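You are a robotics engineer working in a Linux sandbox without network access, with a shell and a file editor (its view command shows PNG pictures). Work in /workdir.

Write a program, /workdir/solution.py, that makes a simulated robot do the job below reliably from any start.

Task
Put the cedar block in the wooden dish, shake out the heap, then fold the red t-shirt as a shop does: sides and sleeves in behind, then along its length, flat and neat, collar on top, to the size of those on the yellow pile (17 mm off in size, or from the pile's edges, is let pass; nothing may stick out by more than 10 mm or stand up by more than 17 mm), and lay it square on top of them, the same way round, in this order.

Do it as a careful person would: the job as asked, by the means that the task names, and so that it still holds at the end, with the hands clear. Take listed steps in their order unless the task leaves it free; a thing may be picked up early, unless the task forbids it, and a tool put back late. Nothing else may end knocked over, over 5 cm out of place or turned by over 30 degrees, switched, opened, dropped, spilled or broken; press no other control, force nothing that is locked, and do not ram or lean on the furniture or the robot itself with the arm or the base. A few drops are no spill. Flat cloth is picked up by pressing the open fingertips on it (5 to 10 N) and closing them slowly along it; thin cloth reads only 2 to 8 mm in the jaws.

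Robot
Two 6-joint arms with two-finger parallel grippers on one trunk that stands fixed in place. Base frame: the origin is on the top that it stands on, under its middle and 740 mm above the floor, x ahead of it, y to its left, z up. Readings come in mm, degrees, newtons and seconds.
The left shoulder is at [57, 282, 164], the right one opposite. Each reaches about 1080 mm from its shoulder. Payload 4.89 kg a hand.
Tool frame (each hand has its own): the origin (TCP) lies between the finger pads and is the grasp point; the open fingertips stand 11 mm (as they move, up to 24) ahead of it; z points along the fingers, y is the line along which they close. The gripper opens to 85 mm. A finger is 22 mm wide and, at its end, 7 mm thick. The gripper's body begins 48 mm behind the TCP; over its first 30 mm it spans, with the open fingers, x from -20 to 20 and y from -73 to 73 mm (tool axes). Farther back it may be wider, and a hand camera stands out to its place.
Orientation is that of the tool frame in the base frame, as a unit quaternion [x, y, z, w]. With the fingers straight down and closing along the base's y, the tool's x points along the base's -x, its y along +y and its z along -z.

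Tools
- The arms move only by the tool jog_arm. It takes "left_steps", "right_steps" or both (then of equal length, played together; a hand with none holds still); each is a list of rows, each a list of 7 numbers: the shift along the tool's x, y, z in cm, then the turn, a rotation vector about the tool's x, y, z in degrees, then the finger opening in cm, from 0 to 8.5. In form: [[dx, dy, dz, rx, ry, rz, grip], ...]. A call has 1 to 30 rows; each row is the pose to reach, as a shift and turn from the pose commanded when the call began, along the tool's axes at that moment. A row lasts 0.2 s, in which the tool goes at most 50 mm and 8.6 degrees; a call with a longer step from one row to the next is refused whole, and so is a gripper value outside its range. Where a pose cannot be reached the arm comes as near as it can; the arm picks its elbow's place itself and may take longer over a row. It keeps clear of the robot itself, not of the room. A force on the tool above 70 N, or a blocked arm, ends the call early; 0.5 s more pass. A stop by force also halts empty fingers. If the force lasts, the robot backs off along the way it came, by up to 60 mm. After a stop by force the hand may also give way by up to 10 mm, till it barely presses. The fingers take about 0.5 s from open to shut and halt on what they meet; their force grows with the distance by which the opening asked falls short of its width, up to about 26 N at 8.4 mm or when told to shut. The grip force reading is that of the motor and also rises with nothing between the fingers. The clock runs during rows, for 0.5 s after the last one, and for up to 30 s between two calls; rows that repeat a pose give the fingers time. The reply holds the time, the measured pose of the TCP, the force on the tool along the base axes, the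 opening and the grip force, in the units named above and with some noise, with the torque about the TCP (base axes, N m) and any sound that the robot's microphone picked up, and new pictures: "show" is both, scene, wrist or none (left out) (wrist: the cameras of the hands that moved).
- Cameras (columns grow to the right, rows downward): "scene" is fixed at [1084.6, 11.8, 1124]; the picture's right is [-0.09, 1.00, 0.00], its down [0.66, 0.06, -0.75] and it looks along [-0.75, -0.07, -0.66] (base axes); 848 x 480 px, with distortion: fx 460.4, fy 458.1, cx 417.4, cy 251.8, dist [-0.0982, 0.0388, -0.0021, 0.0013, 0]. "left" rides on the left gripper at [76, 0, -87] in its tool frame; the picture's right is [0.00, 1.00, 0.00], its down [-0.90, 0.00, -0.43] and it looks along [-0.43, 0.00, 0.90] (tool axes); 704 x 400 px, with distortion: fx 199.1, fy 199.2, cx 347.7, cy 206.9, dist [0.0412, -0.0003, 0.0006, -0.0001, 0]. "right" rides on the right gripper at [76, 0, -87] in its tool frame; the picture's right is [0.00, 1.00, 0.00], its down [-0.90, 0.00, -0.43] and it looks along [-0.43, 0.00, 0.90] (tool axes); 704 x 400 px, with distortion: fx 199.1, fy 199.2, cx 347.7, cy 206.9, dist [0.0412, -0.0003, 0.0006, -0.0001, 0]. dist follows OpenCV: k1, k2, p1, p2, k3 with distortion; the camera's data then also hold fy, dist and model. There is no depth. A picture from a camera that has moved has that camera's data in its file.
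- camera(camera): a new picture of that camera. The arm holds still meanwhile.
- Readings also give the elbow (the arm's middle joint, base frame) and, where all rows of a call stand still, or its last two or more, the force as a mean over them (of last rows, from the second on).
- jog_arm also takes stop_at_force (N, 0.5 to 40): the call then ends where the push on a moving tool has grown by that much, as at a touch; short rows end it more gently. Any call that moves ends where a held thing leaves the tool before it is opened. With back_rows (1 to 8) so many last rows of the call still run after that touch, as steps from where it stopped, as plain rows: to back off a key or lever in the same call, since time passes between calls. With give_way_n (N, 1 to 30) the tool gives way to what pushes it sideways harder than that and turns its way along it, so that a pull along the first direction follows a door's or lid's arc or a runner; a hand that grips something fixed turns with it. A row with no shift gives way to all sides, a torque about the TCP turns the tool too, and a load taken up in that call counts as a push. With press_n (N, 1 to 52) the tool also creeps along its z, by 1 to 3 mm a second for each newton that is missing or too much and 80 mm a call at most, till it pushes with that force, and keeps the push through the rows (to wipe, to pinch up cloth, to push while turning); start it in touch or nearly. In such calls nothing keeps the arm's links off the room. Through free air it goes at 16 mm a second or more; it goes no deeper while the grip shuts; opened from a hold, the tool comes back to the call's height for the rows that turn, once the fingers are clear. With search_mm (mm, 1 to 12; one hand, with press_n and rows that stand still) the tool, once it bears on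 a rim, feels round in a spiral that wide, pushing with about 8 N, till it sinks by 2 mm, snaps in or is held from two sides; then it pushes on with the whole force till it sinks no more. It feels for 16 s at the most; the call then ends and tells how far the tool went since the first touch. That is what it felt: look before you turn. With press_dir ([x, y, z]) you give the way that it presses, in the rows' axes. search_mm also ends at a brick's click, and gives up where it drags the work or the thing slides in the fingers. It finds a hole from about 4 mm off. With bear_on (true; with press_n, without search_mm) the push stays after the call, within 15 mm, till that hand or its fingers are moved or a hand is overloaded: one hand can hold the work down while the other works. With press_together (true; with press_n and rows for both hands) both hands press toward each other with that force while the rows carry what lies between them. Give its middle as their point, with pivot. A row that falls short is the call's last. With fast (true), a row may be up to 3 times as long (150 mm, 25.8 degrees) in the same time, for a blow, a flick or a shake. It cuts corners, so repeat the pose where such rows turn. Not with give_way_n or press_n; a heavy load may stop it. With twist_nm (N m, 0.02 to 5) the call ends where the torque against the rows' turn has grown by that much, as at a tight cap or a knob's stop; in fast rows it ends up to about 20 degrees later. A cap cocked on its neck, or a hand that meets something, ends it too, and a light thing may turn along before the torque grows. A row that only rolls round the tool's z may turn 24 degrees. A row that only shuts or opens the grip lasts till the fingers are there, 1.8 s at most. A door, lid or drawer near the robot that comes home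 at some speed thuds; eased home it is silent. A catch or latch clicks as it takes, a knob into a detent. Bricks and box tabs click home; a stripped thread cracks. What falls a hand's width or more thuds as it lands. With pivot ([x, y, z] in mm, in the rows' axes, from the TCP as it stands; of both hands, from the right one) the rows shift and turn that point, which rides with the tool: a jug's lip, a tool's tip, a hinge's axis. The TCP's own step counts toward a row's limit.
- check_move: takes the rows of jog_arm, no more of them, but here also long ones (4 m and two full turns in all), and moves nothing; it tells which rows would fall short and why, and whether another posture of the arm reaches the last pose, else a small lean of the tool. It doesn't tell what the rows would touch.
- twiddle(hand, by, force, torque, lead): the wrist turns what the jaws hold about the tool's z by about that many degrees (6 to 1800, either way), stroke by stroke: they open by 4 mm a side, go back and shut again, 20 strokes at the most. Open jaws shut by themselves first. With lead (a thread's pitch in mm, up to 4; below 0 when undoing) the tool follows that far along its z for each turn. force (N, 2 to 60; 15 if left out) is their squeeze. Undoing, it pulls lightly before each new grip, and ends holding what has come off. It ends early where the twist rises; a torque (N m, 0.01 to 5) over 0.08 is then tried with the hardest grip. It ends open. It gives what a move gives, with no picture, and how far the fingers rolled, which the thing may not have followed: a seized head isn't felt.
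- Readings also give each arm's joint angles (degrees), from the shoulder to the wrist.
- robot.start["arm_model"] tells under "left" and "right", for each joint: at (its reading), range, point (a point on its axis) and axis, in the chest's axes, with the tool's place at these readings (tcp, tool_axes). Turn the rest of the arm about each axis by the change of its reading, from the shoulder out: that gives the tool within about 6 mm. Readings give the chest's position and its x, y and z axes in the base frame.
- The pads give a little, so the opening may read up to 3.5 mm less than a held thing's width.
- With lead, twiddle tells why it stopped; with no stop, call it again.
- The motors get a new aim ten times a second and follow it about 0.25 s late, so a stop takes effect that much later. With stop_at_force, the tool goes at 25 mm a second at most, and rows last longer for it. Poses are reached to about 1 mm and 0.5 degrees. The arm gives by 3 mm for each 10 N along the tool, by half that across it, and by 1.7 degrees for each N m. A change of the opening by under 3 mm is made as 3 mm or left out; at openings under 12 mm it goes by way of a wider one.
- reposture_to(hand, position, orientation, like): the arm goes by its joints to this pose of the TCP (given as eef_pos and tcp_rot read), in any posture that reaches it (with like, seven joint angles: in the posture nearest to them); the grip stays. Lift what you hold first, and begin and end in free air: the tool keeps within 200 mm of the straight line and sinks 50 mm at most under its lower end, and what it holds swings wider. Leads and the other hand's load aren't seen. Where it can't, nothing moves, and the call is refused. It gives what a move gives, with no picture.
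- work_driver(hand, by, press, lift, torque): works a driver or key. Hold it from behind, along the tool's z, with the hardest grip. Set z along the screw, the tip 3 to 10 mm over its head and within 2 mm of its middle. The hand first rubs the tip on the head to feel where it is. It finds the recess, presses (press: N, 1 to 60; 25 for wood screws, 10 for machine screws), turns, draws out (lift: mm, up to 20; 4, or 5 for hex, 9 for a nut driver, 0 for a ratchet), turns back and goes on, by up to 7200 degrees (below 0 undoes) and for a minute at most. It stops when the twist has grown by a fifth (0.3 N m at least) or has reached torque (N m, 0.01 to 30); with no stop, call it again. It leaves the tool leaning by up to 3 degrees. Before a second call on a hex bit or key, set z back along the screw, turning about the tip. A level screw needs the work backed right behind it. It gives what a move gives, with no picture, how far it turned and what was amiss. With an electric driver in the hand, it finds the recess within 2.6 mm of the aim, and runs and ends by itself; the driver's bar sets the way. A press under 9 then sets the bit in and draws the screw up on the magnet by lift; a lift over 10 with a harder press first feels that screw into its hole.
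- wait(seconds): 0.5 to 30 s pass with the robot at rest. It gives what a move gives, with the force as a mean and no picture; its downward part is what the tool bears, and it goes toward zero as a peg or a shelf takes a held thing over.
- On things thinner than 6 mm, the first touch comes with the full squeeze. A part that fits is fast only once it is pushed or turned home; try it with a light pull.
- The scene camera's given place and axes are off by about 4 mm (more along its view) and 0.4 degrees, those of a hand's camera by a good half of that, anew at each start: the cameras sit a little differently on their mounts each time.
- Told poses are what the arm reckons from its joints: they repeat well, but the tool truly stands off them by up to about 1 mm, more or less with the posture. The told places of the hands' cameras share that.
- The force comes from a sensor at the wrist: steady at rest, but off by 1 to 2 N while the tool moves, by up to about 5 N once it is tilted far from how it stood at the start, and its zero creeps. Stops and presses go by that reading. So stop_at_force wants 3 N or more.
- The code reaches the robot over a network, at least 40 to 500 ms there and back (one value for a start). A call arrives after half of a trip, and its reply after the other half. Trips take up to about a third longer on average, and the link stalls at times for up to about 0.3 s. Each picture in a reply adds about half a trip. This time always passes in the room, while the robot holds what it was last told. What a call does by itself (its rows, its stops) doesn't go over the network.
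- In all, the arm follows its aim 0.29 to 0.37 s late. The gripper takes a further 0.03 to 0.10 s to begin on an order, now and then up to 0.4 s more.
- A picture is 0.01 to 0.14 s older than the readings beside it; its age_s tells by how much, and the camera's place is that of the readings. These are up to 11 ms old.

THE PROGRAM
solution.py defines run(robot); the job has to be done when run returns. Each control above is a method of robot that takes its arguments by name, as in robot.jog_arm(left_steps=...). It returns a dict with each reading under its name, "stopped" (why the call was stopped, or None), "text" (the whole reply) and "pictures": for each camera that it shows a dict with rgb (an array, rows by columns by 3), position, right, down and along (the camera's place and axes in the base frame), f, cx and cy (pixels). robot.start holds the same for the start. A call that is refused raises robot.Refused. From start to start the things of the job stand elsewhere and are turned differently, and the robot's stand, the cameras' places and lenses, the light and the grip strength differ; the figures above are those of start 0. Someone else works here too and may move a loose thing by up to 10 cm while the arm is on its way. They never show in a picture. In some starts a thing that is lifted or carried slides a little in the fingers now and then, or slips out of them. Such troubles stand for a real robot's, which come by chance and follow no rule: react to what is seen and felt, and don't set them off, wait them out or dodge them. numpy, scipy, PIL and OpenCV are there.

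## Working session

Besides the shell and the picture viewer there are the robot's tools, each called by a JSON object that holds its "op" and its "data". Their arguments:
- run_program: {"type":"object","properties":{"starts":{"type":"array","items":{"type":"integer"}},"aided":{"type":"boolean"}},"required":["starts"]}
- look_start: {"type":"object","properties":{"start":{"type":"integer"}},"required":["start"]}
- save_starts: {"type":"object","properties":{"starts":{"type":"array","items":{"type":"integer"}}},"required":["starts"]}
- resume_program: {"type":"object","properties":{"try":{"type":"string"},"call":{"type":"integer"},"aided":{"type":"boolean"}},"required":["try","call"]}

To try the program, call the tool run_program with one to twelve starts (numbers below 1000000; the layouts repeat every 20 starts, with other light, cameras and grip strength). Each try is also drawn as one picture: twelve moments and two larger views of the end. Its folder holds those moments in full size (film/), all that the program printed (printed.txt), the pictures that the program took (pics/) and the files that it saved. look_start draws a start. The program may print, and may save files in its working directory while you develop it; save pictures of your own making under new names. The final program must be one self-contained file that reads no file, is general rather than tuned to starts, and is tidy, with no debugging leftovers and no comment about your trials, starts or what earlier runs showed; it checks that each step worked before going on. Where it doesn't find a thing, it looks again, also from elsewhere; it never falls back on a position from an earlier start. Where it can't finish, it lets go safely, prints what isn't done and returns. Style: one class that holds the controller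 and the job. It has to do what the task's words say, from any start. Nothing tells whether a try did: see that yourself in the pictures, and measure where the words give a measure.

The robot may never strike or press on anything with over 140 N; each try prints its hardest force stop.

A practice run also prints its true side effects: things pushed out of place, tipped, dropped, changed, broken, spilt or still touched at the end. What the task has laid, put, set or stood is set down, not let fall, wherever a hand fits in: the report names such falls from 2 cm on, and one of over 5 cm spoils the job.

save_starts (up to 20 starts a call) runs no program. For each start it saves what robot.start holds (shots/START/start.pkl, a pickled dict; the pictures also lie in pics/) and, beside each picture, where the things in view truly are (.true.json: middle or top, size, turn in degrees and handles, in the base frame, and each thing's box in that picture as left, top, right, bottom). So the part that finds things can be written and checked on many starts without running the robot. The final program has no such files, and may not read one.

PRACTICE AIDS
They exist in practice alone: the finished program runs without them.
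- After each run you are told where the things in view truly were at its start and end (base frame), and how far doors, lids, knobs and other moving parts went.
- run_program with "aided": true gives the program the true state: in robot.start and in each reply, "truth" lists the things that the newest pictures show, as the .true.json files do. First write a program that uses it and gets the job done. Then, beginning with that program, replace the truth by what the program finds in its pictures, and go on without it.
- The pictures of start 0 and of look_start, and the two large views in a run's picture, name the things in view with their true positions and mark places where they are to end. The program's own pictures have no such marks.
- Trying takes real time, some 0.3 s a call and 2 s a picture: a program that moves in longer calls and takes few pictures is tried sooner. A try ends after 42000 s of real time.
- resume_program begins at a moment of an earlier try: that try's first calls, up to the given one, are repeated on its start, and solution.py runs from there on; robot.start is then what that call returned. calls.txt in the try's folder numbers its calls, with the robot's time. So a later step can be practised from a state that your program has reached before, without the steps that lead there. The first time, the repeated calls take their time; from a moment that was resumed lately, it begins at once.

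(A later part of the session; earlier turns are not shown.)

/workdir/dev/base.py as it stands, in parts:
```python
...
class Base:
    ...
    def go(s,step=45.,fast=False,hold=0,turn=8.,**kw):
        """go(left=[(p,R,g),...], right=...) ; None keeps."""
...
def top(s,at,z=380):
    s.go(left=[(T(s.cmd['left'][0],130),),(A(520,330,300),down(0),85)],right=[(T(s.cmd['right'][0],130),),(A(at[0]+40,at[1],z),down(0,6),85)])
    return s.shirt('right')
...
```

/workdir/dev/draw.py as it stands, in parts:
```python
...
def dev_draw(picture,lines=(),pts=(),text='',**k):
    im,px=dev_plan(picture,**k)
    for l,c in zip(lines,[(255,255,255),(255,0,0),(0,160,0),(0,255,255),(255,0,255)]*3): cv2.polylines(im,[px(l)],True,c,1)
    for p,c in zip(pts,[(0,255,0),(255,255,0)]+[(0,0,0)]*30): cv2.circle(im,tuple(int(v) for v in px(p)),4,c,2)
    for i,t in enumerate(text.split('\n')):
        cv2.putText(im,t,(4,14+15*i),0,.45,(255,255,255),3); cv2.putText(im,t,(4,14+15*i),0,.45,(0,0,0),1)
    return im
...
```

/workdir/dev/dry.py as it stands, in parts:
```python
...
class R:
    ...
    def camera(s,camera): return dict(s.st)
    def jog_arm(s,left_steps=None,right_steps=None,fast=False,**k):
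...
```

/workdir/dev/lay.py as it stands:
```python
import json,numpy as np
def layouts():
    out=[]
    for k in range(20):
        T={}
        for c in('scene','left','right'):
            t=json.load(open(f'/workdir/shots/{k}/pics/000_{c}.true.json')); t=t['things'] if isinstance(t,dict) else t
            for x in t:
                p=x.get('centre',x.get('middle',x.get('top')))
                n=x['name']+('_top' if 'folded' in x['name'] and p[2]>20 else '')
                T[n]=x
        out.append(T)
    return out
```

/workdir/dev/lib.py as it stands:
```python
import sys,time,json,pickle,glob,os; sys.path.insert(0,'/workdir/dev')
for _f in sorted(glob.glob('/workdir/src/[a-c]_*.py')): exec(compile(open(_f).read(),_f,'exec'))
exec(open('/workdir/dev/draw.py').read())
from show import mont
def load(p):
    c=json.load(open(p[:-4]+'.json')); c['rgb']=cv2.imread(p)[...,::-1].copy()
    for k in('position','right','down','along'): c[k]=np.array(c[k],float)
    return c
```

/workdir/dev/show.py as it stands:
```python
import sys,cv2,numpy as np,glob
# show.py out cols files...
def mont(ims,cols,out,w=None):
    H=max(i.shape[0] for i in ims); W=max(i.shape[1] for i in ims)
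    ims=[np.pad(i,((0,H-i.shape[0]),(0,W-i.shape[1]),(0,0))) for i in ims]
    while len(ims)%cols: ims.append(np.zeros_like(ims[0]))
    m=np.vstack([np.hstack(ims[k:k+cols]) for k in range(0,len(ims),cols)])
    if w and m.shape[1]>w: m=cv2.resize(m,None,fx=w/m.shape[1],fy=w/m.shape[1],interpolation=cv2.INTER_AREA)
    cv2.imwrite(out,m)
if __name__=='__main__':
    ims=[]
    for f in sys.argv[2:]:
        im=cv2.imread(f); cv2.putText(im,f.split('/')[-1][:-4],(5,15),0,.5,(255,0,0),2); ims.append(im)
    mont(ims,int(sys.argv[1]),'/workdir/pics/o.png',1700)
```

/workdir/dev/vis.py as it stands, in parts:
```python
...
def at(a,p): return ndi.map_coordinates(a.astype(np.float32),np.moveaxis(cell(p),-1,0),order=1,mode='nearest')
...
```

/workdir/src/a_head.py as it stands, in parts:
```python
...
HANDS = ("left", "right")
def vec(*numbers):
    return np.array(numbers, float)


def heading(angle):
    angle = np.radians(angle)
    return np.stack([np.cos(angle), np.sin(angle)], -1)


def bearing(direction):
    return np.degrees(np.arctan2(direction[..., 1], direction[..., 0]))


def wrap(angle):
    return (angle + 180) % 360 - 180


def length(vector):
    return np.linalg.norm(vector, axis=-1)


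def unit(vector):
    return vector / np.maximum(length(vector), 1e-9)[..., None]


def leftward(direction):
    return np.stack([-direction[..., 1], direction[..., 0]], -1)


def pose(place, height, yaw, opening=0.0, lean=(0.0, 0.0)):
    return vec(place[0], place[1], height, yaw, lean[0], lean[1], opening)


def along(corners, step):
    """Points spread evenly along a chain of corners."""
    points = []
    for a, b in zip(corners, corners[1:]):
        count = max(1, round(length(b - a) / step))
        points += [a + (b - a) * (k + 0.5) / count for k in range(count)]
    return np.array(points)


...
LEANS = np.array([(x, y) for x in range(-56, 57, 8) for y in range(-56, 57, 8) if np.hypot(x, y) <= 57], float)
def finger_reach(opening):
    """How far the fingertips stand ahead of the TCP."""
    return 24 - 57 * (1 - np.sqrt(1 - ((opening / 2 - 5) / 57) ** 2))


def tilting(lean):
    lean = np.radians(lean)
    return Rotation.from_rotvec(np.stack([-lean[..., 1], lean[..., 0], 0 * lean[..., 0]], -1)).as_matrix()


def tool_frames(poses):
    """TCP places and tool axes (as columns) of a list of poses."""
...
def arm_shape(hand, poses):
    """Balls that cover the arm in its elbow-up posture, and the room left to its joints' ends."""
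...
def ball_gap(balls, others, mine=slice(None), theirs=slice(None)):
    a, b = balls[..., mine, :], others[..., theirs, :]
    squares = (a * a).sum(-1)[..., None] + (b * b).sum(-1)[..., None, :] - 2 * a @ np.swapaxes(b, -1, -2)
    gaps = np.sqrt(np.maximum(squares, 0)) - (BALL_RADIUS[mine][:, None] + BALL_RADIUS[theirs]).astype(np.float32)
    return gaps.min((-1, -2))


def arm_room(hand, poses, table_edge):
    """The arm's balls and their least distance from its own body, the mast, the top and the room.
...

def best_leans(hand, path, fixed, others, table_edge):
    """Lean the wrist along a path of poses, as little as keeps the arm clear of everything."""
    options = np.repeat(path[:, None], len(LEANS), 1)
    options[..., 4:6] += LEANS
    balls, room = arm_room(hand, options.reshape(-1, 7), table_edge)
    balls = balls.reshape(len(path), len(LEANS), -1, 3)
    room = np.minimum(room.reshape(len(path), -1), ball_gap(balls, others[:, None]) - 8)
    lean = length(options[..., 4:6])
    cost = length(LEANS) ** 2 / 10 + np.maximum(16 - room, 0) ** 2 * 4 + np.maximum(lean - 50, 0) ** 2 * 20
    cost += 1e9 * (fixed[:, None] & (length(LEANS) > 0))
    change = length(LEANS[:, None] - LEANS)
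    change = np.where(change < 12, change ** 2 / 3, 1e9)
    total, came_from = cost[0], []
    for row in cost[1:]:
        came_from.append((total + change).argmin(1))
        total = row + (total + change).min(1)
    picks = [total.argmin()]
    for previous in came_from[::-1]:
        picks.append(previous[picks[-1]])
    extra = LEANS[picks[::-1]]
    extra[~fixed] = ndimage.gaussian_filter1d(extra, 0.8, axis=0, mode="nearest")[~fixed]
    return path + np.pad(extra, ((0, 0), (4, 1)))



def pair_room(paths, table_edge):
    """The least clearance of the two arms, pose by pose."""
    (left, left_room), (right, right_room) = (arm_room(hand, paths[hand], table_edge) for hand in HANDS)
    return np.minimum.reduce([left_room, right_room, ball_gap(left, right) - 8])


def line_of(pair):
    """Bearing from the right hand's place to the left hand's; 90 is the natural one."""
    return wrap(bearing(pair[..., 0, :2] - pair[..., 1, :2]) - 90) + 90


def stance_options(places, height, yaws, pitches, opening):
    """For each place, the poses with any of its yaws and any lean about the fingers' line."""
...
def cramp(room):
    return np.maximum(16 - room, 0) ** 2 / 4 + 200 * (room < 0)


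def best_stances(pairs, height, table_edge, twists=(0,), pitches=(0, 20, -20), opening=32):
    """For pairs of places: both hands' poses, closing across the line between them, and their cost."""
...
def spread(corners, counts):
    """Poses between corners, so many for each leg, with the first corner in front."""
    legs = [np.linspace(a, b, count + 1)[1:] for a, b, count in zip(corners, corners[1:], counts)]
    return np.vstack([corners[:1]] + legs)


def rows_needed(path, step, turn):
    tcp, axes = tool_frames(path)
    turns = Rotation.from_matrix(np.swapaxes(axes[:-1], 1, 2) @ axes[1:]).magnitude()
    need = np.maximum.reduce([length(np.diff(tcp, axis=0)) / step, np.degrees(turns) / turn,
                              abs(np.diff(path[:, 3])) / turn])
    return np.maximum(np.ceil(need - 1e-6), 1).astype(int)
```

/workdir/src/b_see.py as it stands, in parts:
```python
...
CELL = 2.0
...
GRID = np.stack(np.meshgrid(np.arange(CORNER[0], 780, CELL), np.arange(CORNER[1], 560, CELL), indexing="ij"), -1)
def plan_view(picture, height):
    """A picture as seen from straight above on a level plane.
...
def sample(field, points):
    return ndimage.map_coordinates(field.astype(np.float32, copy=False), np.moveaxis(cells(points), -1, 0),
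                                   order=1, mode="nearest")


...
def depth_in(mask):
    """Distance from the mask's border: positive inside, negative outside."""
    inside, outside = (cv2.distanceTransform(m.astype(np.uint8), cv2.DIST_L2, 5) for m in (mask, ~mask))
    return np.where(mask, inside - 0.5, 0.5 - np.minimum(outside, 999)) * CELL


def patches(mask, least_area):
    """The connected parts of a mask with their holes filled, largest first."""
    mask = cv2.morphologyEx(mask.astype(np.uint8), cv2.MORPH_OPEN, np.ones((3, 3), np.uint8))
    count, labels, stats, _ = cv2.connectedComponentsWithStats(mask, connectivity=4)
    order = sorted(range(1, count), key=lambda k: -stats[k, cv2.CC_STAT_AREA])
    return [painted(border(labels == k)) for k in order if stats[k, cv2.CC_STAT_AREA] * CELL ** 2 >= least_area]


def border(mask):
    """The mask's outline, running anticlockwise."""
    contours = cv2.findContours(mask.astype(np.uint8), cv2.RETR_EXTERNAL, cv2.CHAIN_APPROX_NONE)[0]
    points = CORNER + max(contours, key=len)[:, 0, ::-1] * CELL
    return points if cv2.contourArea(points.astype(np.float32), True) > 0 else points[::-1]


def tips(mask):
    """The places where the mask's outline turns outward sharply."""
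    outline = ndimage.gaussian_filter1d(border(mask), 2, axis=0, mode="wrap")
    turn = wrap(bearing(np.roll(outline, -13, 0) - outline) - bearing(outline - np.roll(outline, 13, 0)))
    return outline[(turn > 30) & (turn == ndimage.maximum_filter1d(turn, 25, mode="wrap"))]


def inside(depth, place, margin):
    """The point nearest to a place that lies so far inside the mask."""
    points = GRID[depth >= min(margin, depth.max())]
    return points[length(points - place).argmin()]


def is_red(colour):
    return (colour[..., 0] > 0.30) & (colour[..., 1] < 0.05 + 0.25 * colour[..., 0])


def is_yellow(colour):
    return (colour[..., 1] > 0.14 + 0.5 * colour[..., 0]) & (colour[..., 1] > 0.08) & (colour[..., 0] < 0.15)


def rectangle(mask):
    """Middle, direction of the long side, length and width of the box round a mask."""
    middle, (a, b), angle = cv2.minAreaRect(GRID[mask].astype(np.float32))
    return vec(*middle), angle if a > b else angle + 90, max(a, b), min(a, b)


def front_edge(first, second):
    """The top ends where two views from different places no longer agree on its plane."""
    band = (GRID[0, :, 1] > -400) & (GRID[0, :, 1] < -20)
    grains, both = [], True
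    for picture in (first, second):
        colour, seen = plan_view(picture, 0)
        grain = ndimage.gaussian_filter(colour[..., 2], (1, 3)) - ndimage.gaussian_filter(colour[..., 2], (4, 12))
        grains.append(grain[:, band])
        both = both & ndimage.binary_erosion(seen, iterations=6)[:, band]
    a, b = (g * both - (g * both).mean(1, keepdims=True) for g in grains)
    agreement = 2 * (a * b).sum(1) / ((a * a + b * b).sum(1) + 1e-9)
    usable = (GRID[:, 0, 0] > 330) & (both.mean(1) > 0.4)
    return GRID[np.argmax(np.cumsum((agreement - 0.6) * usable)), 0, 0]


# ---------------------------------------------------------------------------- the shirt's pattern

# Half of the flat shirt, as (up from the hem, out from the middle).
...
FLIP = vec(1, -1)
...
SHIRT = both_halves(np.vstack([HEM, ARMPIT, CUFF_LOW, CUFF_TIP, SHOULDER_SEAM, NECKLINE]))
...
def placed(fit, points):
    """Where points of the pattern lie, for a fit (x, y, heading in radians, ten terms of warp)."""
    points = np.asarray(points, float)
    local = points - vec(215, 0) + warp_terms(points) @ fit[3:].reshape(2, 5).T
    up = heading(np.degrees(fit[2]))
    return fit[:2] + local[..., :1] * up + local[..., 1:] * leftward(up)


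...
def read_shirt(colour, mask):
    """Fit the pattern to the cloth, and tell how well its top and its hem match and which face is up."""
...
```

View /workdir/pics/o.png

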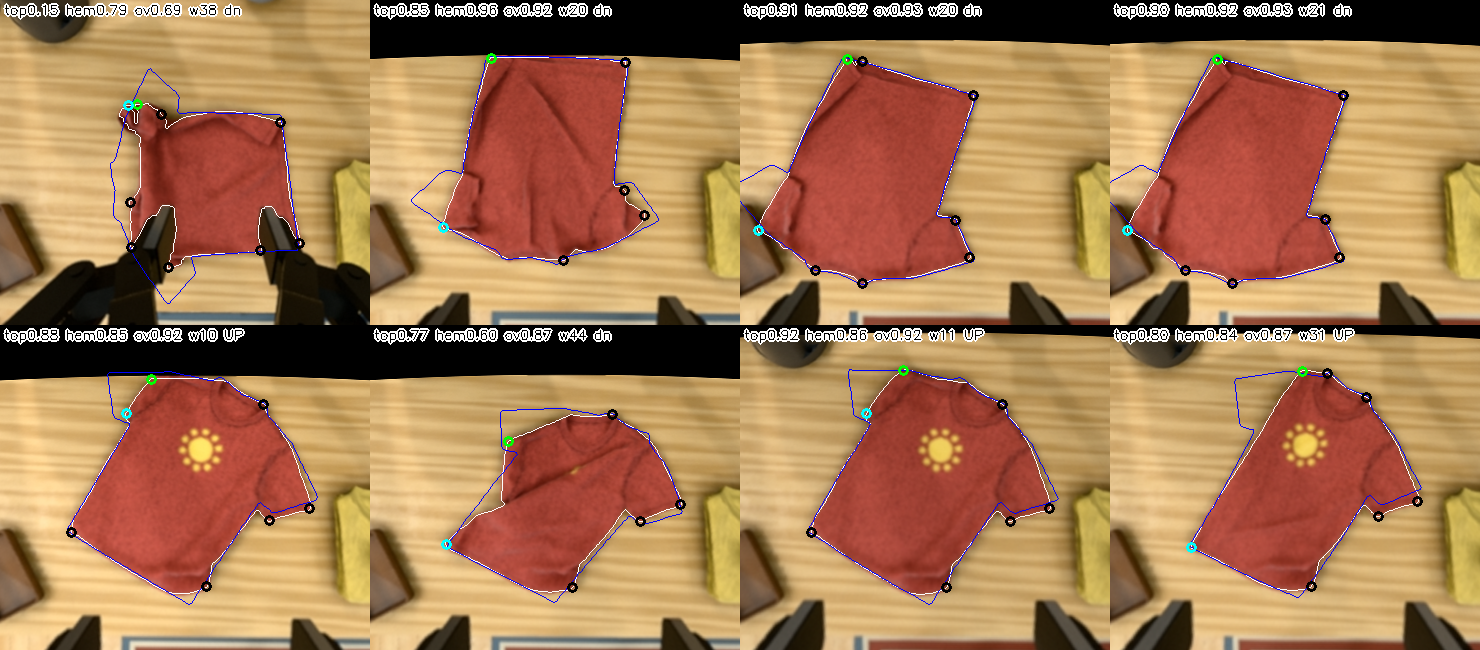

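```bash
cd /workdir; python3 - <<'EOF'
s=open('src/a_head.py').read()
a=s.index('def best_leans'); b=s.index('def pair_room')
s=s[:a]+'''def best_leans(hand, path, fixed, others, table_edge):
    """Lean the wrist along a path of poses, as little as keeps the arm clear of everything."""
    options = np.repeat(path[:, None], len(LEANS), 1)
    astray = length(LEANS - path[:, None, 4:6])
    options[..., 4:6] = LEANS
    balls, room = arm_room(hand, options.reshape(-1, 7), table_edge)
    balls = balls.reshape(len(path), len(LEANS), -1, 3)
    room = np.minimum(room.reshape(len(path), -1), ball_gap(balls, others[:, None]) - 8)
    cost = astray ** 2 / 10 + np.maximum(16 - room, 0) ** 2 * 4
    cost[fixed] = 1e4 * astray[fixed] ** 2
    change = length(LEANS[:, None] - LEANS)
    change = change ** 2 * np.where(change < 12, 0.3, 30)
    total, came_from = cost[0], []
    for row in cost[1:]:
        came_from.append((total + change).argmin(1))
        total = row + (total + change).min(1)
    picks = [total.argmin()]
    for previous in came_from[::-1]:
        picks.append(previous[picks[-1]])
    leaned = path.copy()
    leaned[~fixed, 4:6] = ndimage.gaussian_filter1d(LEANS[picks[::-1]], 0.7, axis=0, mode="nearest")[~fixed]
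    leaned[~fixed, 2] = np.maximum(leaned[:, 2], 3 + 15 * np.sin(np.radians(length(leaned[:, 4:6]))))[~fixed]
    return leaned


'''+s[b:]
s=s.replace('''def along(corners, step):''','''def changed(old, rise=0.0, shift=(0.0, 0.0), opening=None):
    return pose(old[:2] + shift, old[2] + rise, old[3], old[6] if opening is None else opening, old[4:6])


def along(corners, step):''')
open('src/a_head.py','w').write(s)

s=open('src/b_see.py').read()
s=s.replace('''def rectangle(mask):
    """Middle, direction of the long side, length and width of the box round a mask."""
    middle, (a, b), angle = cv2.minAreaRect(GRID[mask].astype(np.float32))
    return vec(*middle), angle if a > b else angle + 90, max(a, b), min(a, b)
''','''def rectangle(mask):
    """The box round a mask: its middle, the bearing of its long side and its size."""
    middle, (a, b), angle = cv2.minAreaRect(border(mask).astype(np.float32))
    return SimpleNamespace(middle=vec(*middle), angle=angle if a > b else angle + 90, mask=mask,
                           size=vec(max(a, b), min(a, b)) + CELL)


def in_box(box, points):
    """Points as seen from a box: along its length and across it."""
    return (points - box.middle) @ np.stack([heading(box.angle), heading(box.angle + 90)], 1)


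def best_box(mask, seen, size, slack):
    """The well-filled box of about the given size that lies wholly in view, if there is one."""
    boxes = [rectangle(patch) for patch in patches(mask & seen, 0.4 * size.prod())]
    boxes = [box for box in boxes if (abs(box.size - size) < slack).all() and in_view(box.mask, seen)
             and box.mask.sum() * CELL ** 2 > 0.75 * box.size.prod()]
    return min(boxes, key=lambda box: length(box.size - size), default=None)


def in_view(mask, seen):
    return (ndimage.binary_dilation(mask, iterations=3) & ~mask & ~seen).sum() < 40
''')
open('src/b_see.py','w').write(s)
EOF
cat > src/c_job.py <<'EOF'


# ---------------------------------------------------------------------------- the job

PARKED = {"left": pose((520, 420), 280, 0, 85), "right": pose((470, -300), 280, 0, 85)}
ASIDE = {"left": pose((520, 570), 280, 0, 85), "right": pose((480, -520), 280, 0, 85)}
PILE_SIZE, PILE_TOP = vec(229, 189), 42
DISH_SIZE, DISH_FLOOR = vec(160, 110), 6
BLOCK_SIZE, BLOCK_HEIGHT = vec(65, 35), 18
ROPE = np.array([(0, 40), (200, 120), (440, 60), (440, -60), (200, -120), (0, -40)], float)


def other(hand):
    return HANDS[hand == "left"]


class ShirtFolder:
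    def __init__(self, robot):
        self.robot = robot
        self.reply = robot.start
        self.at = {hand: self.measured(hand) for hand in HANDS}
        self.edge = 650.0
        self.pile = self.dish = None
        self.holding = ()
        self.ends = []
        self.luck = np.random.default_rng(0)

    # ------------------------------------------------------------------------ moving

    def measured(self, hand):
        axes = Rotation.from_quat(self.reply[hand + "_tcp_rot"]).as_matrix()
        lean = -unit(axes[:2, 2]) * np.degrees(np.arccos(np.clip(-axes[2, 2], -1, 1)))
        joints = self.reply[hand + "_joint angles"]
        rough = (joints[0] - joints[6]) * (1 if hand == "right" else -1)
        yaw = rough + wrap(bearing(-(tilting(lean).T @ axes)[:2, 0]) - rough)
        opening = min(self.opening(hand), 85) * (self.opening(hand) > 12)
        return np.r_[self.reply[hand + "_eef_pos"] + axes[:, 2] * finger_reach(opening), yaw, lean, opening]

    def opening(self, hand):
        return self.reply[hand + "_opening"]

    def plan(self, goals, step=45, exact=""):
        """Rows through each hand's list of poses, and the least clearance on the way.

        The wrists lean as they need to, except where exact says: at the "end" or in "all" rows.
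        """
        count = max(len(poses) for poses in goals.values())
        corners = {hand: np.array(([self.at[hand]] + list(goals.get(hand, [self.at[hand]] * count)))) for hand in HANDS}
        counts = np.maximum(*(rows_needed(corners[hand], step, 7.5) for hand in HANDS))
        paths = {hand: spread(corners[hand], counts) for hand in HANDS}
        for hand in goals:
            paths[hand][1:, 6] = np.repeat(corners[hand][1:, 6], counts)
        fixed = np.zeros(counts.sum() + 1, bool)
        fixed[[0, -1]] = True, exact == "end"
        for hand in goals:
            if exact != "all" and pair_room(paths, self.edge)[~fixed].min(initial=99) < 12:
                others = arm_shape(other(hand), paths[other(hand)])[0]
                paths[hand] = best_leans(hand, paths[hand], fixed, others, self.edge)
        counts = np.maximum(*(rows_needed(paths[hand], max(step + 1, 47), 8) for hand in HANDS))
        paths = {hand: spread(paths[hand], counts) for hand in HANDS}
        room = pair_room(paths, self.edge)
        return {hand: paths[hand][1:] for hand in goals}, room.min() - min(room[0], 0)

    def play(self, paths, room, **options):
        """Send planned rows to the arms. Tells whether they ended at a touch that was asked for."""
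        if room < -6:
            raise RuntimeError("the arms have no room for a move")
        count = max(len(path) for path in paths.values())
        most = 30 if max(np.ptp(path[:, 3]) for path in paths.values()) < 140 else 18
        for rows in np.array_split(np.arange(count), -(-count // most)):
            steps = {}
            for hand, path in paths.items():
                tcp, axes = tool_frames(path[rows])
                back = Rotation.from_quat(self.reply[hand + "_tcp_rot"]).inv()
                shifts = back.apply(tcp - self.reply[hand + "_eef_pos"])
                turns = (back * Rotation.from_matrix(axes)).as_rotvec(degrees=True)
                steps[hand + "_steps"] = np.column_stack([shifts / 10, turns, path[rows, 6] / 10]).tolist()
            self.reply = self.robot.jog_arm(**steps, **options)
            short = False
            for hand, path in paths.items():
                self.at[hand] = path[rows[-1]]
                behind = length(tool_frames(path[rows[-1:]])[0][0] - self.reply[hand + "_eef_pos"]) > 15
                if self.reply["stopped"] or behind:
                    self.at[hand] = self.measured(hand)
                    self.at[hand][6] *= hand not in self.holding
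                    short = True
            if self.reply["stopped"] and "stop_at_force" in options:
                return True
            if short:
                raise RuntimeError(self.reply["stopped"] or "an arm fell short of its pose")
        return False

    def move(self, goals, step=45, exact="", **options):
        return self.play(*self.plan(goals, step, exact), **options)

    def travel(self, goals, exact=""):
        """Rise, cross over and come down to a pose for each hand, the hands taking turns if they must."""
        up = {hand: changed(self.at[hand], max(125 - self.at[hand][2], 0)) for hand in goals}
        over = {hand: changed(goal, max(125 - goal[2], 0)) for hand, goal in goals.items()}
        parked = {hand: changed(PARKED[hand], opening=goal[6]) for hand, goal in goals.items()}
        detours = [[]] + [[{**up, hand: over[hand]}] for hand in goals if len(goals) > 1] + [[parked]]
        detours += [[{**up, hand: parked[hand]}, {**over, hand: parked[hand]}] for hand in goals if len(goals) > 1]
        plans = []
        for detour in detours:
            stops = [self.at, up] + detour + [over, goals]
            stops = [b for a, b in zip(stops, stops[1:]) if any(abs(a[hand] - b[hand]).max() > 0.1 for hand in goals)]
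            if not stops:
                return
            plans.append(self.plan({hand: [stop[hand] for stop in stops] for hand in goals}, exact=exact))
            if plans[-1][1] > 0:
                break
        self.play(*max(plans, key=lambda plan: plan[1]))

    # ------------------------------------------------------------------------ looking

    def picture(self, hand):
        return self.robot.camera(camera=hand)["pictures"][hand]

    def look(self, hand, place, height):
        """A picture from so high above a place, with the other hand out of the way."""
        view = pose(place + vec(60, 0), height, 0, 85, (8, 0))
        clear = ASIDE if (place[1] > 0) == (hand == "right") and abs(place[1]) > 40 else PARKED
        self.travel({hand: view, other(hand): clear[other(hand)]})
        return self.picture(hand)

    def search(self, name, find, hand, place, height):
        """Look for a thing from above a place, then from other places."""
        for shift in ((0, 0, 0), (-70, 70, 40), (-70, -90, 40), (50, 0, 70)):
            found = find(self.look(hand, place + shift[:2], height + shift[2]))
            if found is not None:
                return found
        raise RuntimeError(f"the {name} is not to be seen")

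    def on_table(self, picture, height):
        colour, seen = plan_view(picture, height)
        return colour, seen, GRID[..., 0] < self.edge + 25

    def find_pile(self, picture):
        colour, seen, table = self.on_table(picture, PILE_TOP - 8)
        pile = best_box((is_yellow(colour) | is_red(colour) & self.near_yellow(colour)) & table, seen, PILE_SIZE, 35)
        if pile is not None:
            local = in_box(pile, GRID[pile.mask])
            corners = local[(abs(local) > pile.size / 2 - 36).all(1)]
            pile.angle += 180 * ((corners[:, 0] > 0).mean() > 0.5)
        return pile

    def find_dish(self, picture):
        colour, seen, table = self.on_table(picture, 20)
        for darkness in (-0.25, -0.33, -0.18, -0.45):
            dish = best_box((colour[..., 2] < darkness) & table, seen, DISH_SIZE, 22)
            if dish is not None and not is_red(np.median(colour[dish.mask], 0)):
                return dish
        return None

    def find_block(self, picture):
        """The block, and the height of what it stands on: the pile, the dish or the top."""
        for support, floor in ((self.pile, PILE_TOP), (self.dish, DISH_FLOOR), (None, 0)):
            colour, seen, table = self.on_table(picture, floor + BLOCK_HEIGHT - 3)
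            block = best_box((colour[..., 0] > 0.29) & table, seen, BLOCK_SIZE, 21)
            if block is not None and (support is None or (abs(in_box(support, block.middle)) < support.size / 2).all()):
                block.floor = floor
                return block
        return None

    def find_cloth(self, picture):
        colour, seen, table = self.on_table(picture, 3)
        found = patches(is_red(colour) & seen & table, 9000)
        if not found:
            return None
        cloth = read_shirt(colour, found[0])
        cloth.middle, cloth.whole = GRID[cloth.mask].mean(0), in_view(cloth.mask, seen)
        return cloth

    def see_shirt(self):
        cloth = self.search("shirt", self.find_cloth, "right", vec(self.edge - 270, -120), 470)
        if not cloth.whole:
            place = np.clip(cloth.middle + (30, 0), (170, -300), (520, 30))
            cloth = self.search("shirt", self.find_cloth, "right", place, 480)
        return cloth

    def survey(self):
        self.travel({"left": pose((500, 250), 420, 0, 85, (8, 0)), "right": pose((430, -300), 470, 0, 85, (6, 0))})
        first, from_left = self.picture("right"), self.picture("left")
        self.travel({"right": pose((540, -160), 470, 0, 85, (6, 0))})
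        self.edge = front_edge(first, self.picture("right"))
        self.dish = self.find_dish(first) or self.search("dish", self.find_dish, "right", vec(self.edge - 170, -460), 350)
        self.pile = self.find_pile(from_left) or self.search("pile", self.find_pile, "right", vec(self.edge - 190, 180), 380)

    # ------------------------------------------------------------------------ the block

    def one_hand_stance(self, hand, places, height, yaws, opening):
        """For each place, the hand's best pose there while the other is aside, and its cost."""
        pitches = vec(0, 12, -12, 24, -24, 34, -34)
        options = stance_options(places, height, np.tile(yaws, (len(places), 1)), pitches, opening)
        balls, room = arm_room(hand, options.reshape(-1, 7), self.edge)
        room = np.minimum(room, ball_gap(balls, arm_shape(other(hand), ASIDE[other(hand)][None])[0]) - 8)
        cost = cramp(room).reshape(len(places), -1) + length(options[..., 4:6]) ** 2 / 40 + abs(options[..., 3]) / 90
        return options[np.arange(len(places)), cost.argmin(1)], cost.min(1)

    def grip_on(self, box, height, opening):
        yaws = wrap(2 * box.angle) / 2 + vec(0, 180, -180)
        return self.one_hand_stance("right", box.middle[None], height, yaws, opening)[0][0]

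    def move_block(self):
        block = self.search("block", self.find_block, "right", self.pile.middle, 260)
        for _ in range(3):
            grip = self.grip_on(block, block.floor + 5, 60)
            self.travel({"left": ASIDE["left"], "right": changed(grip, 60)}, "end")
            before, block = block, self.find_block(self.picture("right")) or block
            if length(block.middle - before.middle) < 15:
                break
        grip = self.grip_on(block, block.floor + 5, 60)
        self.travel({"right": changed(grip, 30)}, "end")
        self.move({"right": [grip]}, 12, "all", stop_at_force=8)
        self.move({"right": [changed(self.at["right"], opening=0)]}, exact="all")
        self.holding = ("right",)
        self.check_grip("block", 12)
        for _ in range(3):
            down = self.grip_on(self.dish, DISH_FLOOR, 0)
            self.travel({"right": changed(down, 125)}, "end")
            before, self.dish = self.dish, self.find_dish(self.picture("right")) or self.dish
            if length(self.dish.middle - before.middle) < 15:
                break
        self.check_grip("block", 12)
        down = self.grip_on(self.dish, DISH_FLOOR, 0)
        self.move({"right": [changed(down, 60), changed(down, 22)]}, 30, "all")
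        self.move({"right": [changed(down, -2)]}, 4, "all", stop_at_force=4)
        self.release(self.opening("right") + 14)

    # ------------------------------------------------------------------------ holding cloth

    def check_grip(self, name="cloth", least=1.0):
        for hand in self.holding:
            if self.opening(hand) < least:
                raise RuntimeError(f"the {name} is not in the {hand} hand")

    def release(self, opening=20, away=(0, 0)):
        hands, self.holding = self.holding, ()
        self.ends = [self.at[hand][:2] for hand in hands]
        self.move({hand: [changed(self.at[hand], opening=opening)] * 2 + [changed(self.at[hand], 50, away, opening)]
                   for hand in hands}, 30, "all")

    def pinch(self, stance):
        """Press the open fingertips on the cloth and close them along it."""
        self.travel({**{hand: ASIDE[hand] for hand in HANDS}, **{h: changed(p, 50) for h, p in stance.items()}}, "end")
        steps = ((26, None), (12, None), (6, None), (2, None), (0, None), (0, None), (0, 23), (0, 13), (0, 0), (0, 0))
        self.move({hand: [changed(goal, rise, opening=opening) for rise, opening in steps]
                   for hand, goal in stance.items()}, exact="all")
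        self.holding = tuple(stance)
        self.check_grip()

    def hold(self):
        """The held edge: its middle (x, y, z), the bearing of the line between the hands, and its width."""
        pair = np.array([self.at[hand][:3] for hand in self.holding])
        if len(pair) == 1:
            return np.r_[pair[0], 90, 0]
        return np.r_[pair.mean(0), line_of(pair), length(pair[0, :2] - pair[1, :2])]

    def carry(self, stops, step=45, keep_lean=False, **options):
        """Move the held edge through stops that are given as hold() gives them."""
        now = self.hold()
        stops = np.vstack([now, stops])
        if len(self.holding) == 1:
            stops[:, 3:] = now[3:]
        stops = spread(stops, np.maximum(np.ceil(abs(np.diff(stops[:, 3])) / 18), 1).astype(int))[1:]
        goals = {hand: [pose(stop[:2] + (0.5 if hand == "left" else -0.5) * stop[4] * heading(stop[3]), stop[2],
                             self.at[hand][3] + stop[3] - now[3], 0, self.at[hand][4:6] * keep_lean) for stop in stops]
                 for hand in self.holding}
        touched = self.move(goals, step, "all" if keep_lean else "", **options)
        self.check_grip()
        return touched

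    def hang(self, height):
        """Lift the cloth clear over the middle of the top, pull it taut between two hands and shake it."""
        start = self.hold()
        hanging = vec(min(self.edge - 110, 520), -130, height, 90, start[4])
        self.carry([start + (0, 0, 70, 0, 0), (start + hanging) / 2 + (0, 0, 90, 0, 0), hanging])
        if len(self.holding) == 2:
            self.carry([np.r_[hanging[:4], 520]], 16, stop_at_force=4)
            hanging = self.hold() - (0, 0, 0, 0, 12)
        jerks = [(0, 0, 60), (0, 0, -25), (0, 0, -25), (40, 0, 60), (-30, 0, -25), (-30, 0, -25), (30, 0, 50)]
        self.carry([hanging] + [hanging + (*jerk, 0, 0) for jerk in jerks] + [hanging] * 4, 140, True, fast=True)

    def plan_lay(self, cloth, later, width, side=1):
        """Where to end a lay, so that the cloth lies free and the hands can reach what they need later.

        The cloth's outline and the later pairs of places (each a list of choices) are given as
        (out from the held edge, along it toward the left hand).
        """
        taken = self.pile.mask | self.dish.mask
        for foot, radius in (((-7, 0), 60), ((60, 420), 90), ((60, -420), 90)):
            taken = taken | (length(GRID - foot) < radius)
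        free = depth_in(~taken)
        deep = cloth[:, 0].max()
        points = np.vstack([along(np.vstack([cloth, cloth[0]]), 35), along(np.array([(0, 0), (deep, 0)]), 70)])
        ends = np.array([(0, width / 2), (0, -width / 2)])
        tasks = [([ends], 7), ([ends + (deep + 130, 0)], deep + 25)] + [(choices, 0) for choices in later]

        def laid(lays, local):
            line = heading(lays[:, None, 2])
            return lays[:, None, :2] - side * leftward(line) * local[:, :1] + line * local[:, 1:]

        def best(lays):
            cost = np.zeros(len(lays))
            for drag, weight, overhang in ((0, 1, 1), (70, 0.2, 0.03)):
                where = laid(lays, points + (drag, 0))
                cost += weight * (np.maximum(30 - sample(free, where), 0) ** 2).sum(1) / 100
                cost += overhang * (np.maximum(where[..., 0] - self.edge + 25, 0) ** 2).sum(1) / 100
            cost += (length(laid(lays, points).mean(1) - (self.edge - 280, -140)) / 100) ** 2
            keep = np.argsort(cost)[:260]
            lays, cost = lays[keep], cost[keep]
            for choices, height in tasks:
                cost += np.min([best_stances(laid(lays, np.array(pair, float)), height, self.edge)[1] for pair in choices], 0)
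            return lays[cost.argmin()]

        def lattice(*axes):
            return np.stack(np.meshgrid(*axes), -1).reshape(-1, 3).astype(float)

        rough = best(lattice(np.arange(60, 620, 45), np.arange(-400, 200, 45), np.arange(-30, 211, 15)))
        return best(rough + lattice(np.arange(-24, 25, 12), np.arange(-24, 25, 12), (-7, 0, 7)))

    def lay(self, cloth, later=(), side=1):
        """Lower the hanging cloth while drawing it over the top, and let go."""
        width = self.hold()[4]
        x, y, line = self.plan_lay(cloth, later, max(width, 130), side)
        out, deep = -side * leftward(heading(line)), cloth[:, 0].max()
        stops = [np.r_[(x, y) + out * far, height, line, width] for far, height in ((deep + 130, deep + 25), (22, 20), (0, 7))]
        self.carry([stops[0]] * 3, 35)
        self.carry(stops[1:], 35)
        self.release(away=-8 * out)

    # ------------------------------------------------------------------------ shaking out

    def draw_out(self, shirt):
        """Pick the heap up by one of its tips, shake it and draw it out over the top."""
        corners = tips(shirt.mask)
        places = np.array([inside(shirt.depth, corner, 12) for corner in corners])
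        liking = length(corners - (self.edge - 250, -140)) / 15 - length(corners - shirt.middle) / 10
        choices = []
        for hand, yaws in (("left", np.arange(-120, 31, 30)), ("right", np.arange(-30, 121, 30))):
            stances, cost = self.one_hand_stance(hand, places, 0.5, yaws, 44)
            cost += liking + self.luck.normal(0, 1, len(cost))
            choices.append((cost.min(), hand, stances[cost.argmin()]))
        _, hand, stance = min(choices, key=lambda choice: choice[0])
        self.pinch({hand: stance})
        self.hang(490)
        self.lay(ROPE, [[[(0, 0), (420, 0)], [(420, 0), (0, 0)]]])

    def stance_for(self, pair, twists=(0, 30, -30)):
        stances, cost = best_stances(np.array([pair], float), 0.5, self.edge, twists, (0, 12, -12, 24, -24))
        return dict(zip(HANDS, stances[0])), cost[0]

    def open_up(self, shirt):
        """Take cloth that shows no known edge by an end that was held last and the tip farthest from there."""
        corners = tips(shirt.mask)
        ends = [corners[length(corners - end).argmin()] for end in self.ends]
        if len(ends) == 1:
            far = corners[length(corners - ends[0]).argmax()]
        else:
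            far = corners[abs((corners - ends[0]) @ leftward(unit(ends[1] - ends[0]))).argmax()]
        choices = []
        for end in ends:
            pair = [inside(shirt.depth, place, 12) for place in (end, far)]
            bias = self.luck.uniform(0, 10) + max(220 - length(end - far), 0)
            choices += [(stance, cost + bias) for stance, cost in map(self.stance_for, (pair, pair[::-1]))]
        stance, cost = min(choices, key=lambda choice: choice[1])
        if cost > 190:
            return self.draw_out(shirt)
        self.pinch(stance)
        self.hang(470)
        half = self.hold()[4] / 2
        deep = np.clip(560 - half, 330, 430)
        self.lay(np.array([(0, half + 20), (deep, 150), (deep, -150), (0, -half - 20)]))

    def relay(self, shirt, by_top):
        """Take the shirt by its shoulders or its hem and lay it anew.

        It ends face up with the collar toward the robot, or face down with the hem toward it.
        Where that would cross the arms, it is laid sideways so that the hands can change places.
        """
        held = vec(384, 118) if by_top else vec(14, 134)
        pair = [inside(shirt.depth, place, 13) for place in placed(shirt.fit, [held, held * FLIP])]
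        pair = pair[::-1] if shirt.face_up else pair
        (stance, cost), (crossed, crossed_cost) = self.stance_for(pair), self.stance_for(pair[::-1])
        right_way = cost < 100 or cost < crossed_cost
        if min(cost, crossed_cost) > 190:
            return self.draw_out(shirt)
        self.pinch(stance if right_way else crossed)
        self.hang(440)
        cloth = (SHIRT - (held[0], 0)) * (-1 if by_top else 1, 1)
        shoulders = np.array([(0, 118), (0, -118)]) + (0 if by_top else 370, 0)
        if not right_way:
            later = [[shoulders[::-1]]]
        elif by_top:
            later = [[[(0, v), (372, v)], [(372, v), (0, v)]] for v in (85, -85)] + [[[(180, 70), (180, -70)]]]
        else:
            later = [[shoulders]]
        self.lay(cloth, later)
        return right_way and by_top

    def shake_out(self):
        ready = False
        for _ in range(9):
            try:
                shirt = self.see_shirt()
                if ready and shirt.face_up and min(shirt.top, shirt.hem) > 0.8:
                    return shirt
                ready = False
                if shirt.top > 0.7 and shirt.overlap > 0.78:
                    ready = self.relay(shirt, True)
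                elif shirt.hem > 0.68:
                    self.relay(shirt, False)
                elif self.ends:
                    self.open_up(shirt)
                else:
                    self.draw_out(shirt)
            except RuntimeError as trouble:
                self.recover(trouble)
        raise RuntimeError("the shirt does not come to lie flat")

    def recover(self, trouble):
        """Set down whatever is still in the hands after a step went wrong."""
        print("setback:", trouble)
        empty = [hand for hand in self.holding if self.opening(hand) < 1]
        self.holding = tuple(hand for hand in self.holding if hand not in empty)
        if self.holding and self.hold()[2] > 60:
            if empty:
                self.travel({hand: ASIDE[hand] for hand in empty})
            self.hang(490)
            self.lay(ROPE)
        elif self.holding or empty:
            ends, self.holding = self.ends, self.holding + tuple(empty)
            self.release()
            self.ends = ends
EOF
cat > /tmp/t3.py <<'EOF'
exec(open('/workdir/dev/lib.py').read())
from lay import layouts
L=layouts(); ims=[]
for k in (0,1,3,6,7,8,10,13,14,15,18,19):
    S=pickle.load(open(f'/workdir/runs/013_start{k}/shots.pkl','rb')); p=S['L1']; c=L[k]['folded child t-shirt_top']['centre']
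    col,seen=plan_view(p,34); m=patches(is_yellow(col)&seen,9000)
    ims.append(dev_draw(p,[border(m[0])] if m else [],[],str(k),height=34,box=(c[0]-160,c[0]+160,c[1]-140,c[1]+140),s=1.))
mont(ims,6,'/workdir/pics/o.png')
EOF
python3 /tmp/t3.py
```

```text
(no output)
```

View /workdir/pics/o.png

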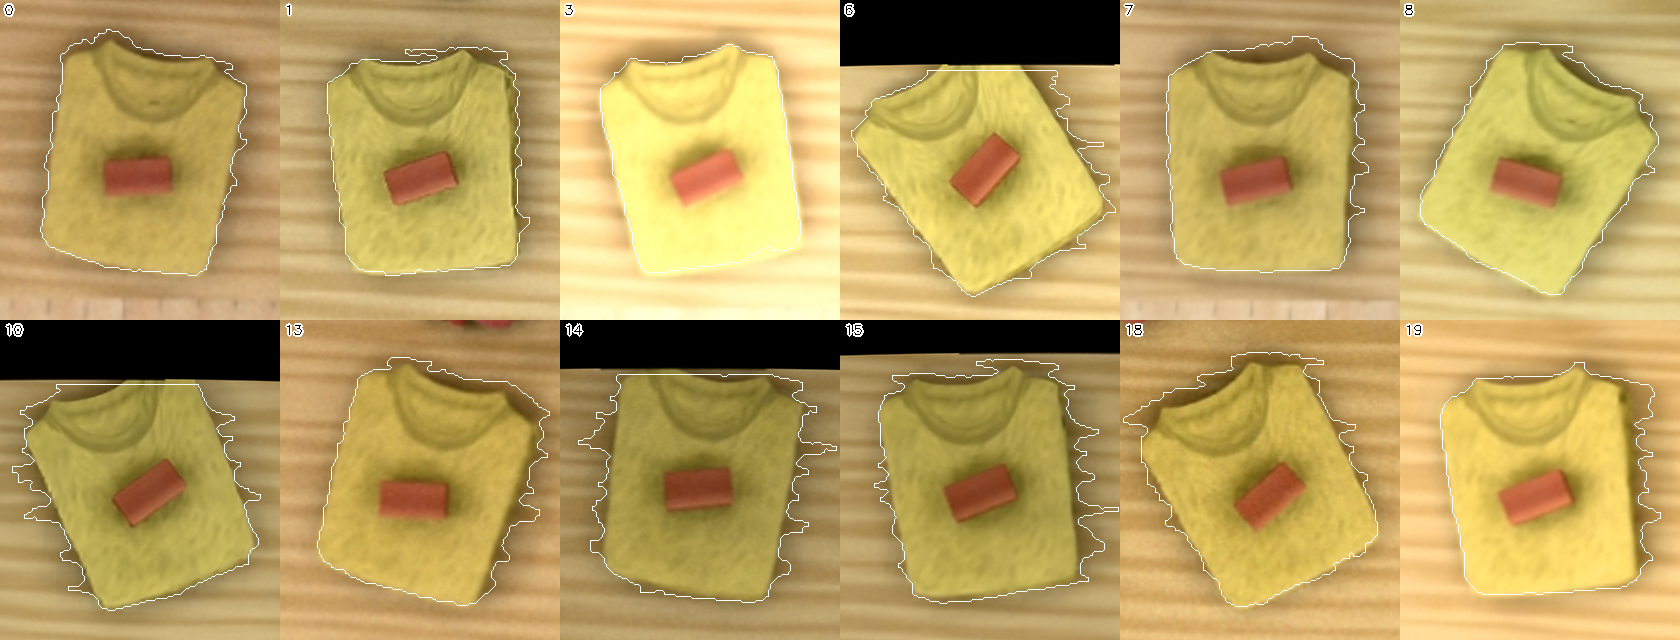

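```bash
cd /workdir; cat > /tmp/t3.py <<'EOF'
exec(open('/workdir/dev/lib.py').read())
from lay import layouts
L=layouts(); ims=[]
for k in (0,1,3,6,7,8,10,13,14,15,18,19):
    S=pickle.load(open(f'/workdir/runs/013_start{k}/shots.pkl','rb')); p=S['L1']; t=L[k]['folded child t-shirt_top']; c=t['centre']
    col,seen=plan_view(p,34); box=SimpleNamespace(middle=vec(*c[:2]),angle=t['yaw']+90); q=abs(in_box(box,GRID))
    ins=(q<(100,82)).all(-1)&(q>45).any(-1)&seen; out=(q<(150,130)).all(-1)&(q>(122,104)).any(-1)&seen&(col[...,0]<.3)
    a,b=col[ins],col[out]; w=np.linalg.solve(np.cov(a.T)+np.cov(b.T),a.mean(0)-b.mean(0))
    print(k,a.mean(0).round(2),b.mean(0).round(2),(w/w[1]).round(2),end=' ')
    for kk in (1,2,3):
        f=col[...,1]-kk*col[...,0]; print('|',np.percentile(f[ins],[2,50]).round(2),np.percentile(f[out],[50,98]).round(2),end='')
    print()
EOF
python3 /tmp/t3.py
```

```text
0 [-0.05  0.31 -0.11] [ 0.01  0.02 -0.05] [-1.38  1.    0.25] | [0.29 0.35] [0.01 0.08]| [0.34 0.4 ] [0.   0.05]| [0.38 0.45] [-0.01  0.05]
1 [-0.05  0.3  -0.11] [ 0.02  0.03 -0.08] [-1.78  1.    0.11] | [0.24 0.34] [0.01 0.08]| [0.26 0.39] [0.   0.04]| [0.28 0.44] [-0.01  0.04]
3 [-0.04  0.24 -0.06] [ 0.02  0.01 -0.02] [-1.37  1.   -0.43] | [0.19 0.29] [-0.01  0.02]| [0.18 0.35] [-0.01  0.08]| [0.14 0.42] [-0.02  0.16]
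6 [-0.04  0.35 -0.17] [ 0.02  0.07 -0.13] [-1.74  1.    0.22] | [0.32 0.38] [0.04 0.12]| [0.36 0.42] [0.02 0.06]| [0.4  0.46] [0.   0.04]
7 [-0.05  0.33 -0.15] [ 0.01  0.04 -0.1 ] [-1.19  1.    0.25] | [0.31 0.37] [0.02 0.1 ]| [0.35 0.41] [0.01 0.06]| [0.39 0.46] [-0.    0.05]
8 [-0.04  0.3  -0.15] [ 0.01  0.04 -0.07] [-0.57  1.    0.13] | [0.15 0.35] [0.02 0.09]| [0.11 0.39] [0.01 0.06]| [0.07 0.44] [0.   0.05]
10 [-0.04  0.36 -0.22] [ 0.02  0.07 -0.16] [-1.44  1.    0.21] | [0.33 0.39] [0.05 0.12]| [0.36 0.43] [0.03 0.07]| [0.39 0.47] [0.01 0.05]
13 [-0.04  0.35 -0.14] [ 0.02  0.05 -0.11] [-1.1  1.   0.3] | [0.27 0.39] [0.03 0.14]| [0.3  0.43] [0.01 0.09]| [0.32 0.48] [-0.01  0.07]
14 [-0.04  0.36 -0.22] [ 0.02  0.07 -0.15] [-1.47  1.    0.28] | [0.33 0.4 ] [0.04 0.14]| [0.37 0.44] [0.03 0.09]| [0.4  0.48] [0.01 0.07]
15 [-0.04  0.37 -0.22] [ 0.02  0.07 -0.15] [-1.62  1.    0.24] | [0.34 0.4 ] [0.05 0.14]| [0.38 0.45] [0.03 0.09]| [0.41 0.49] [0.01 0.07]
18 [-0.05  0.33 -0.1 ] [ 0.01  0.03 -0.06] [-2.01  1.    0.22] | [0.29 0.37] [0.02 0.13]| [0.33 0.42] [0.01 0.09]| [0.37 0.47] [-0.01  0.08]
19 [-0.04  0.31 -0.13] [ 0.02  0.05 -0.1 ] [-1.55  1.    0.18] | [0.29 0.35] [0.02 0.14]| [0.31 0.39] [-0.    0.07]| [0.33 0.42] [-0.02  0.06]
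```

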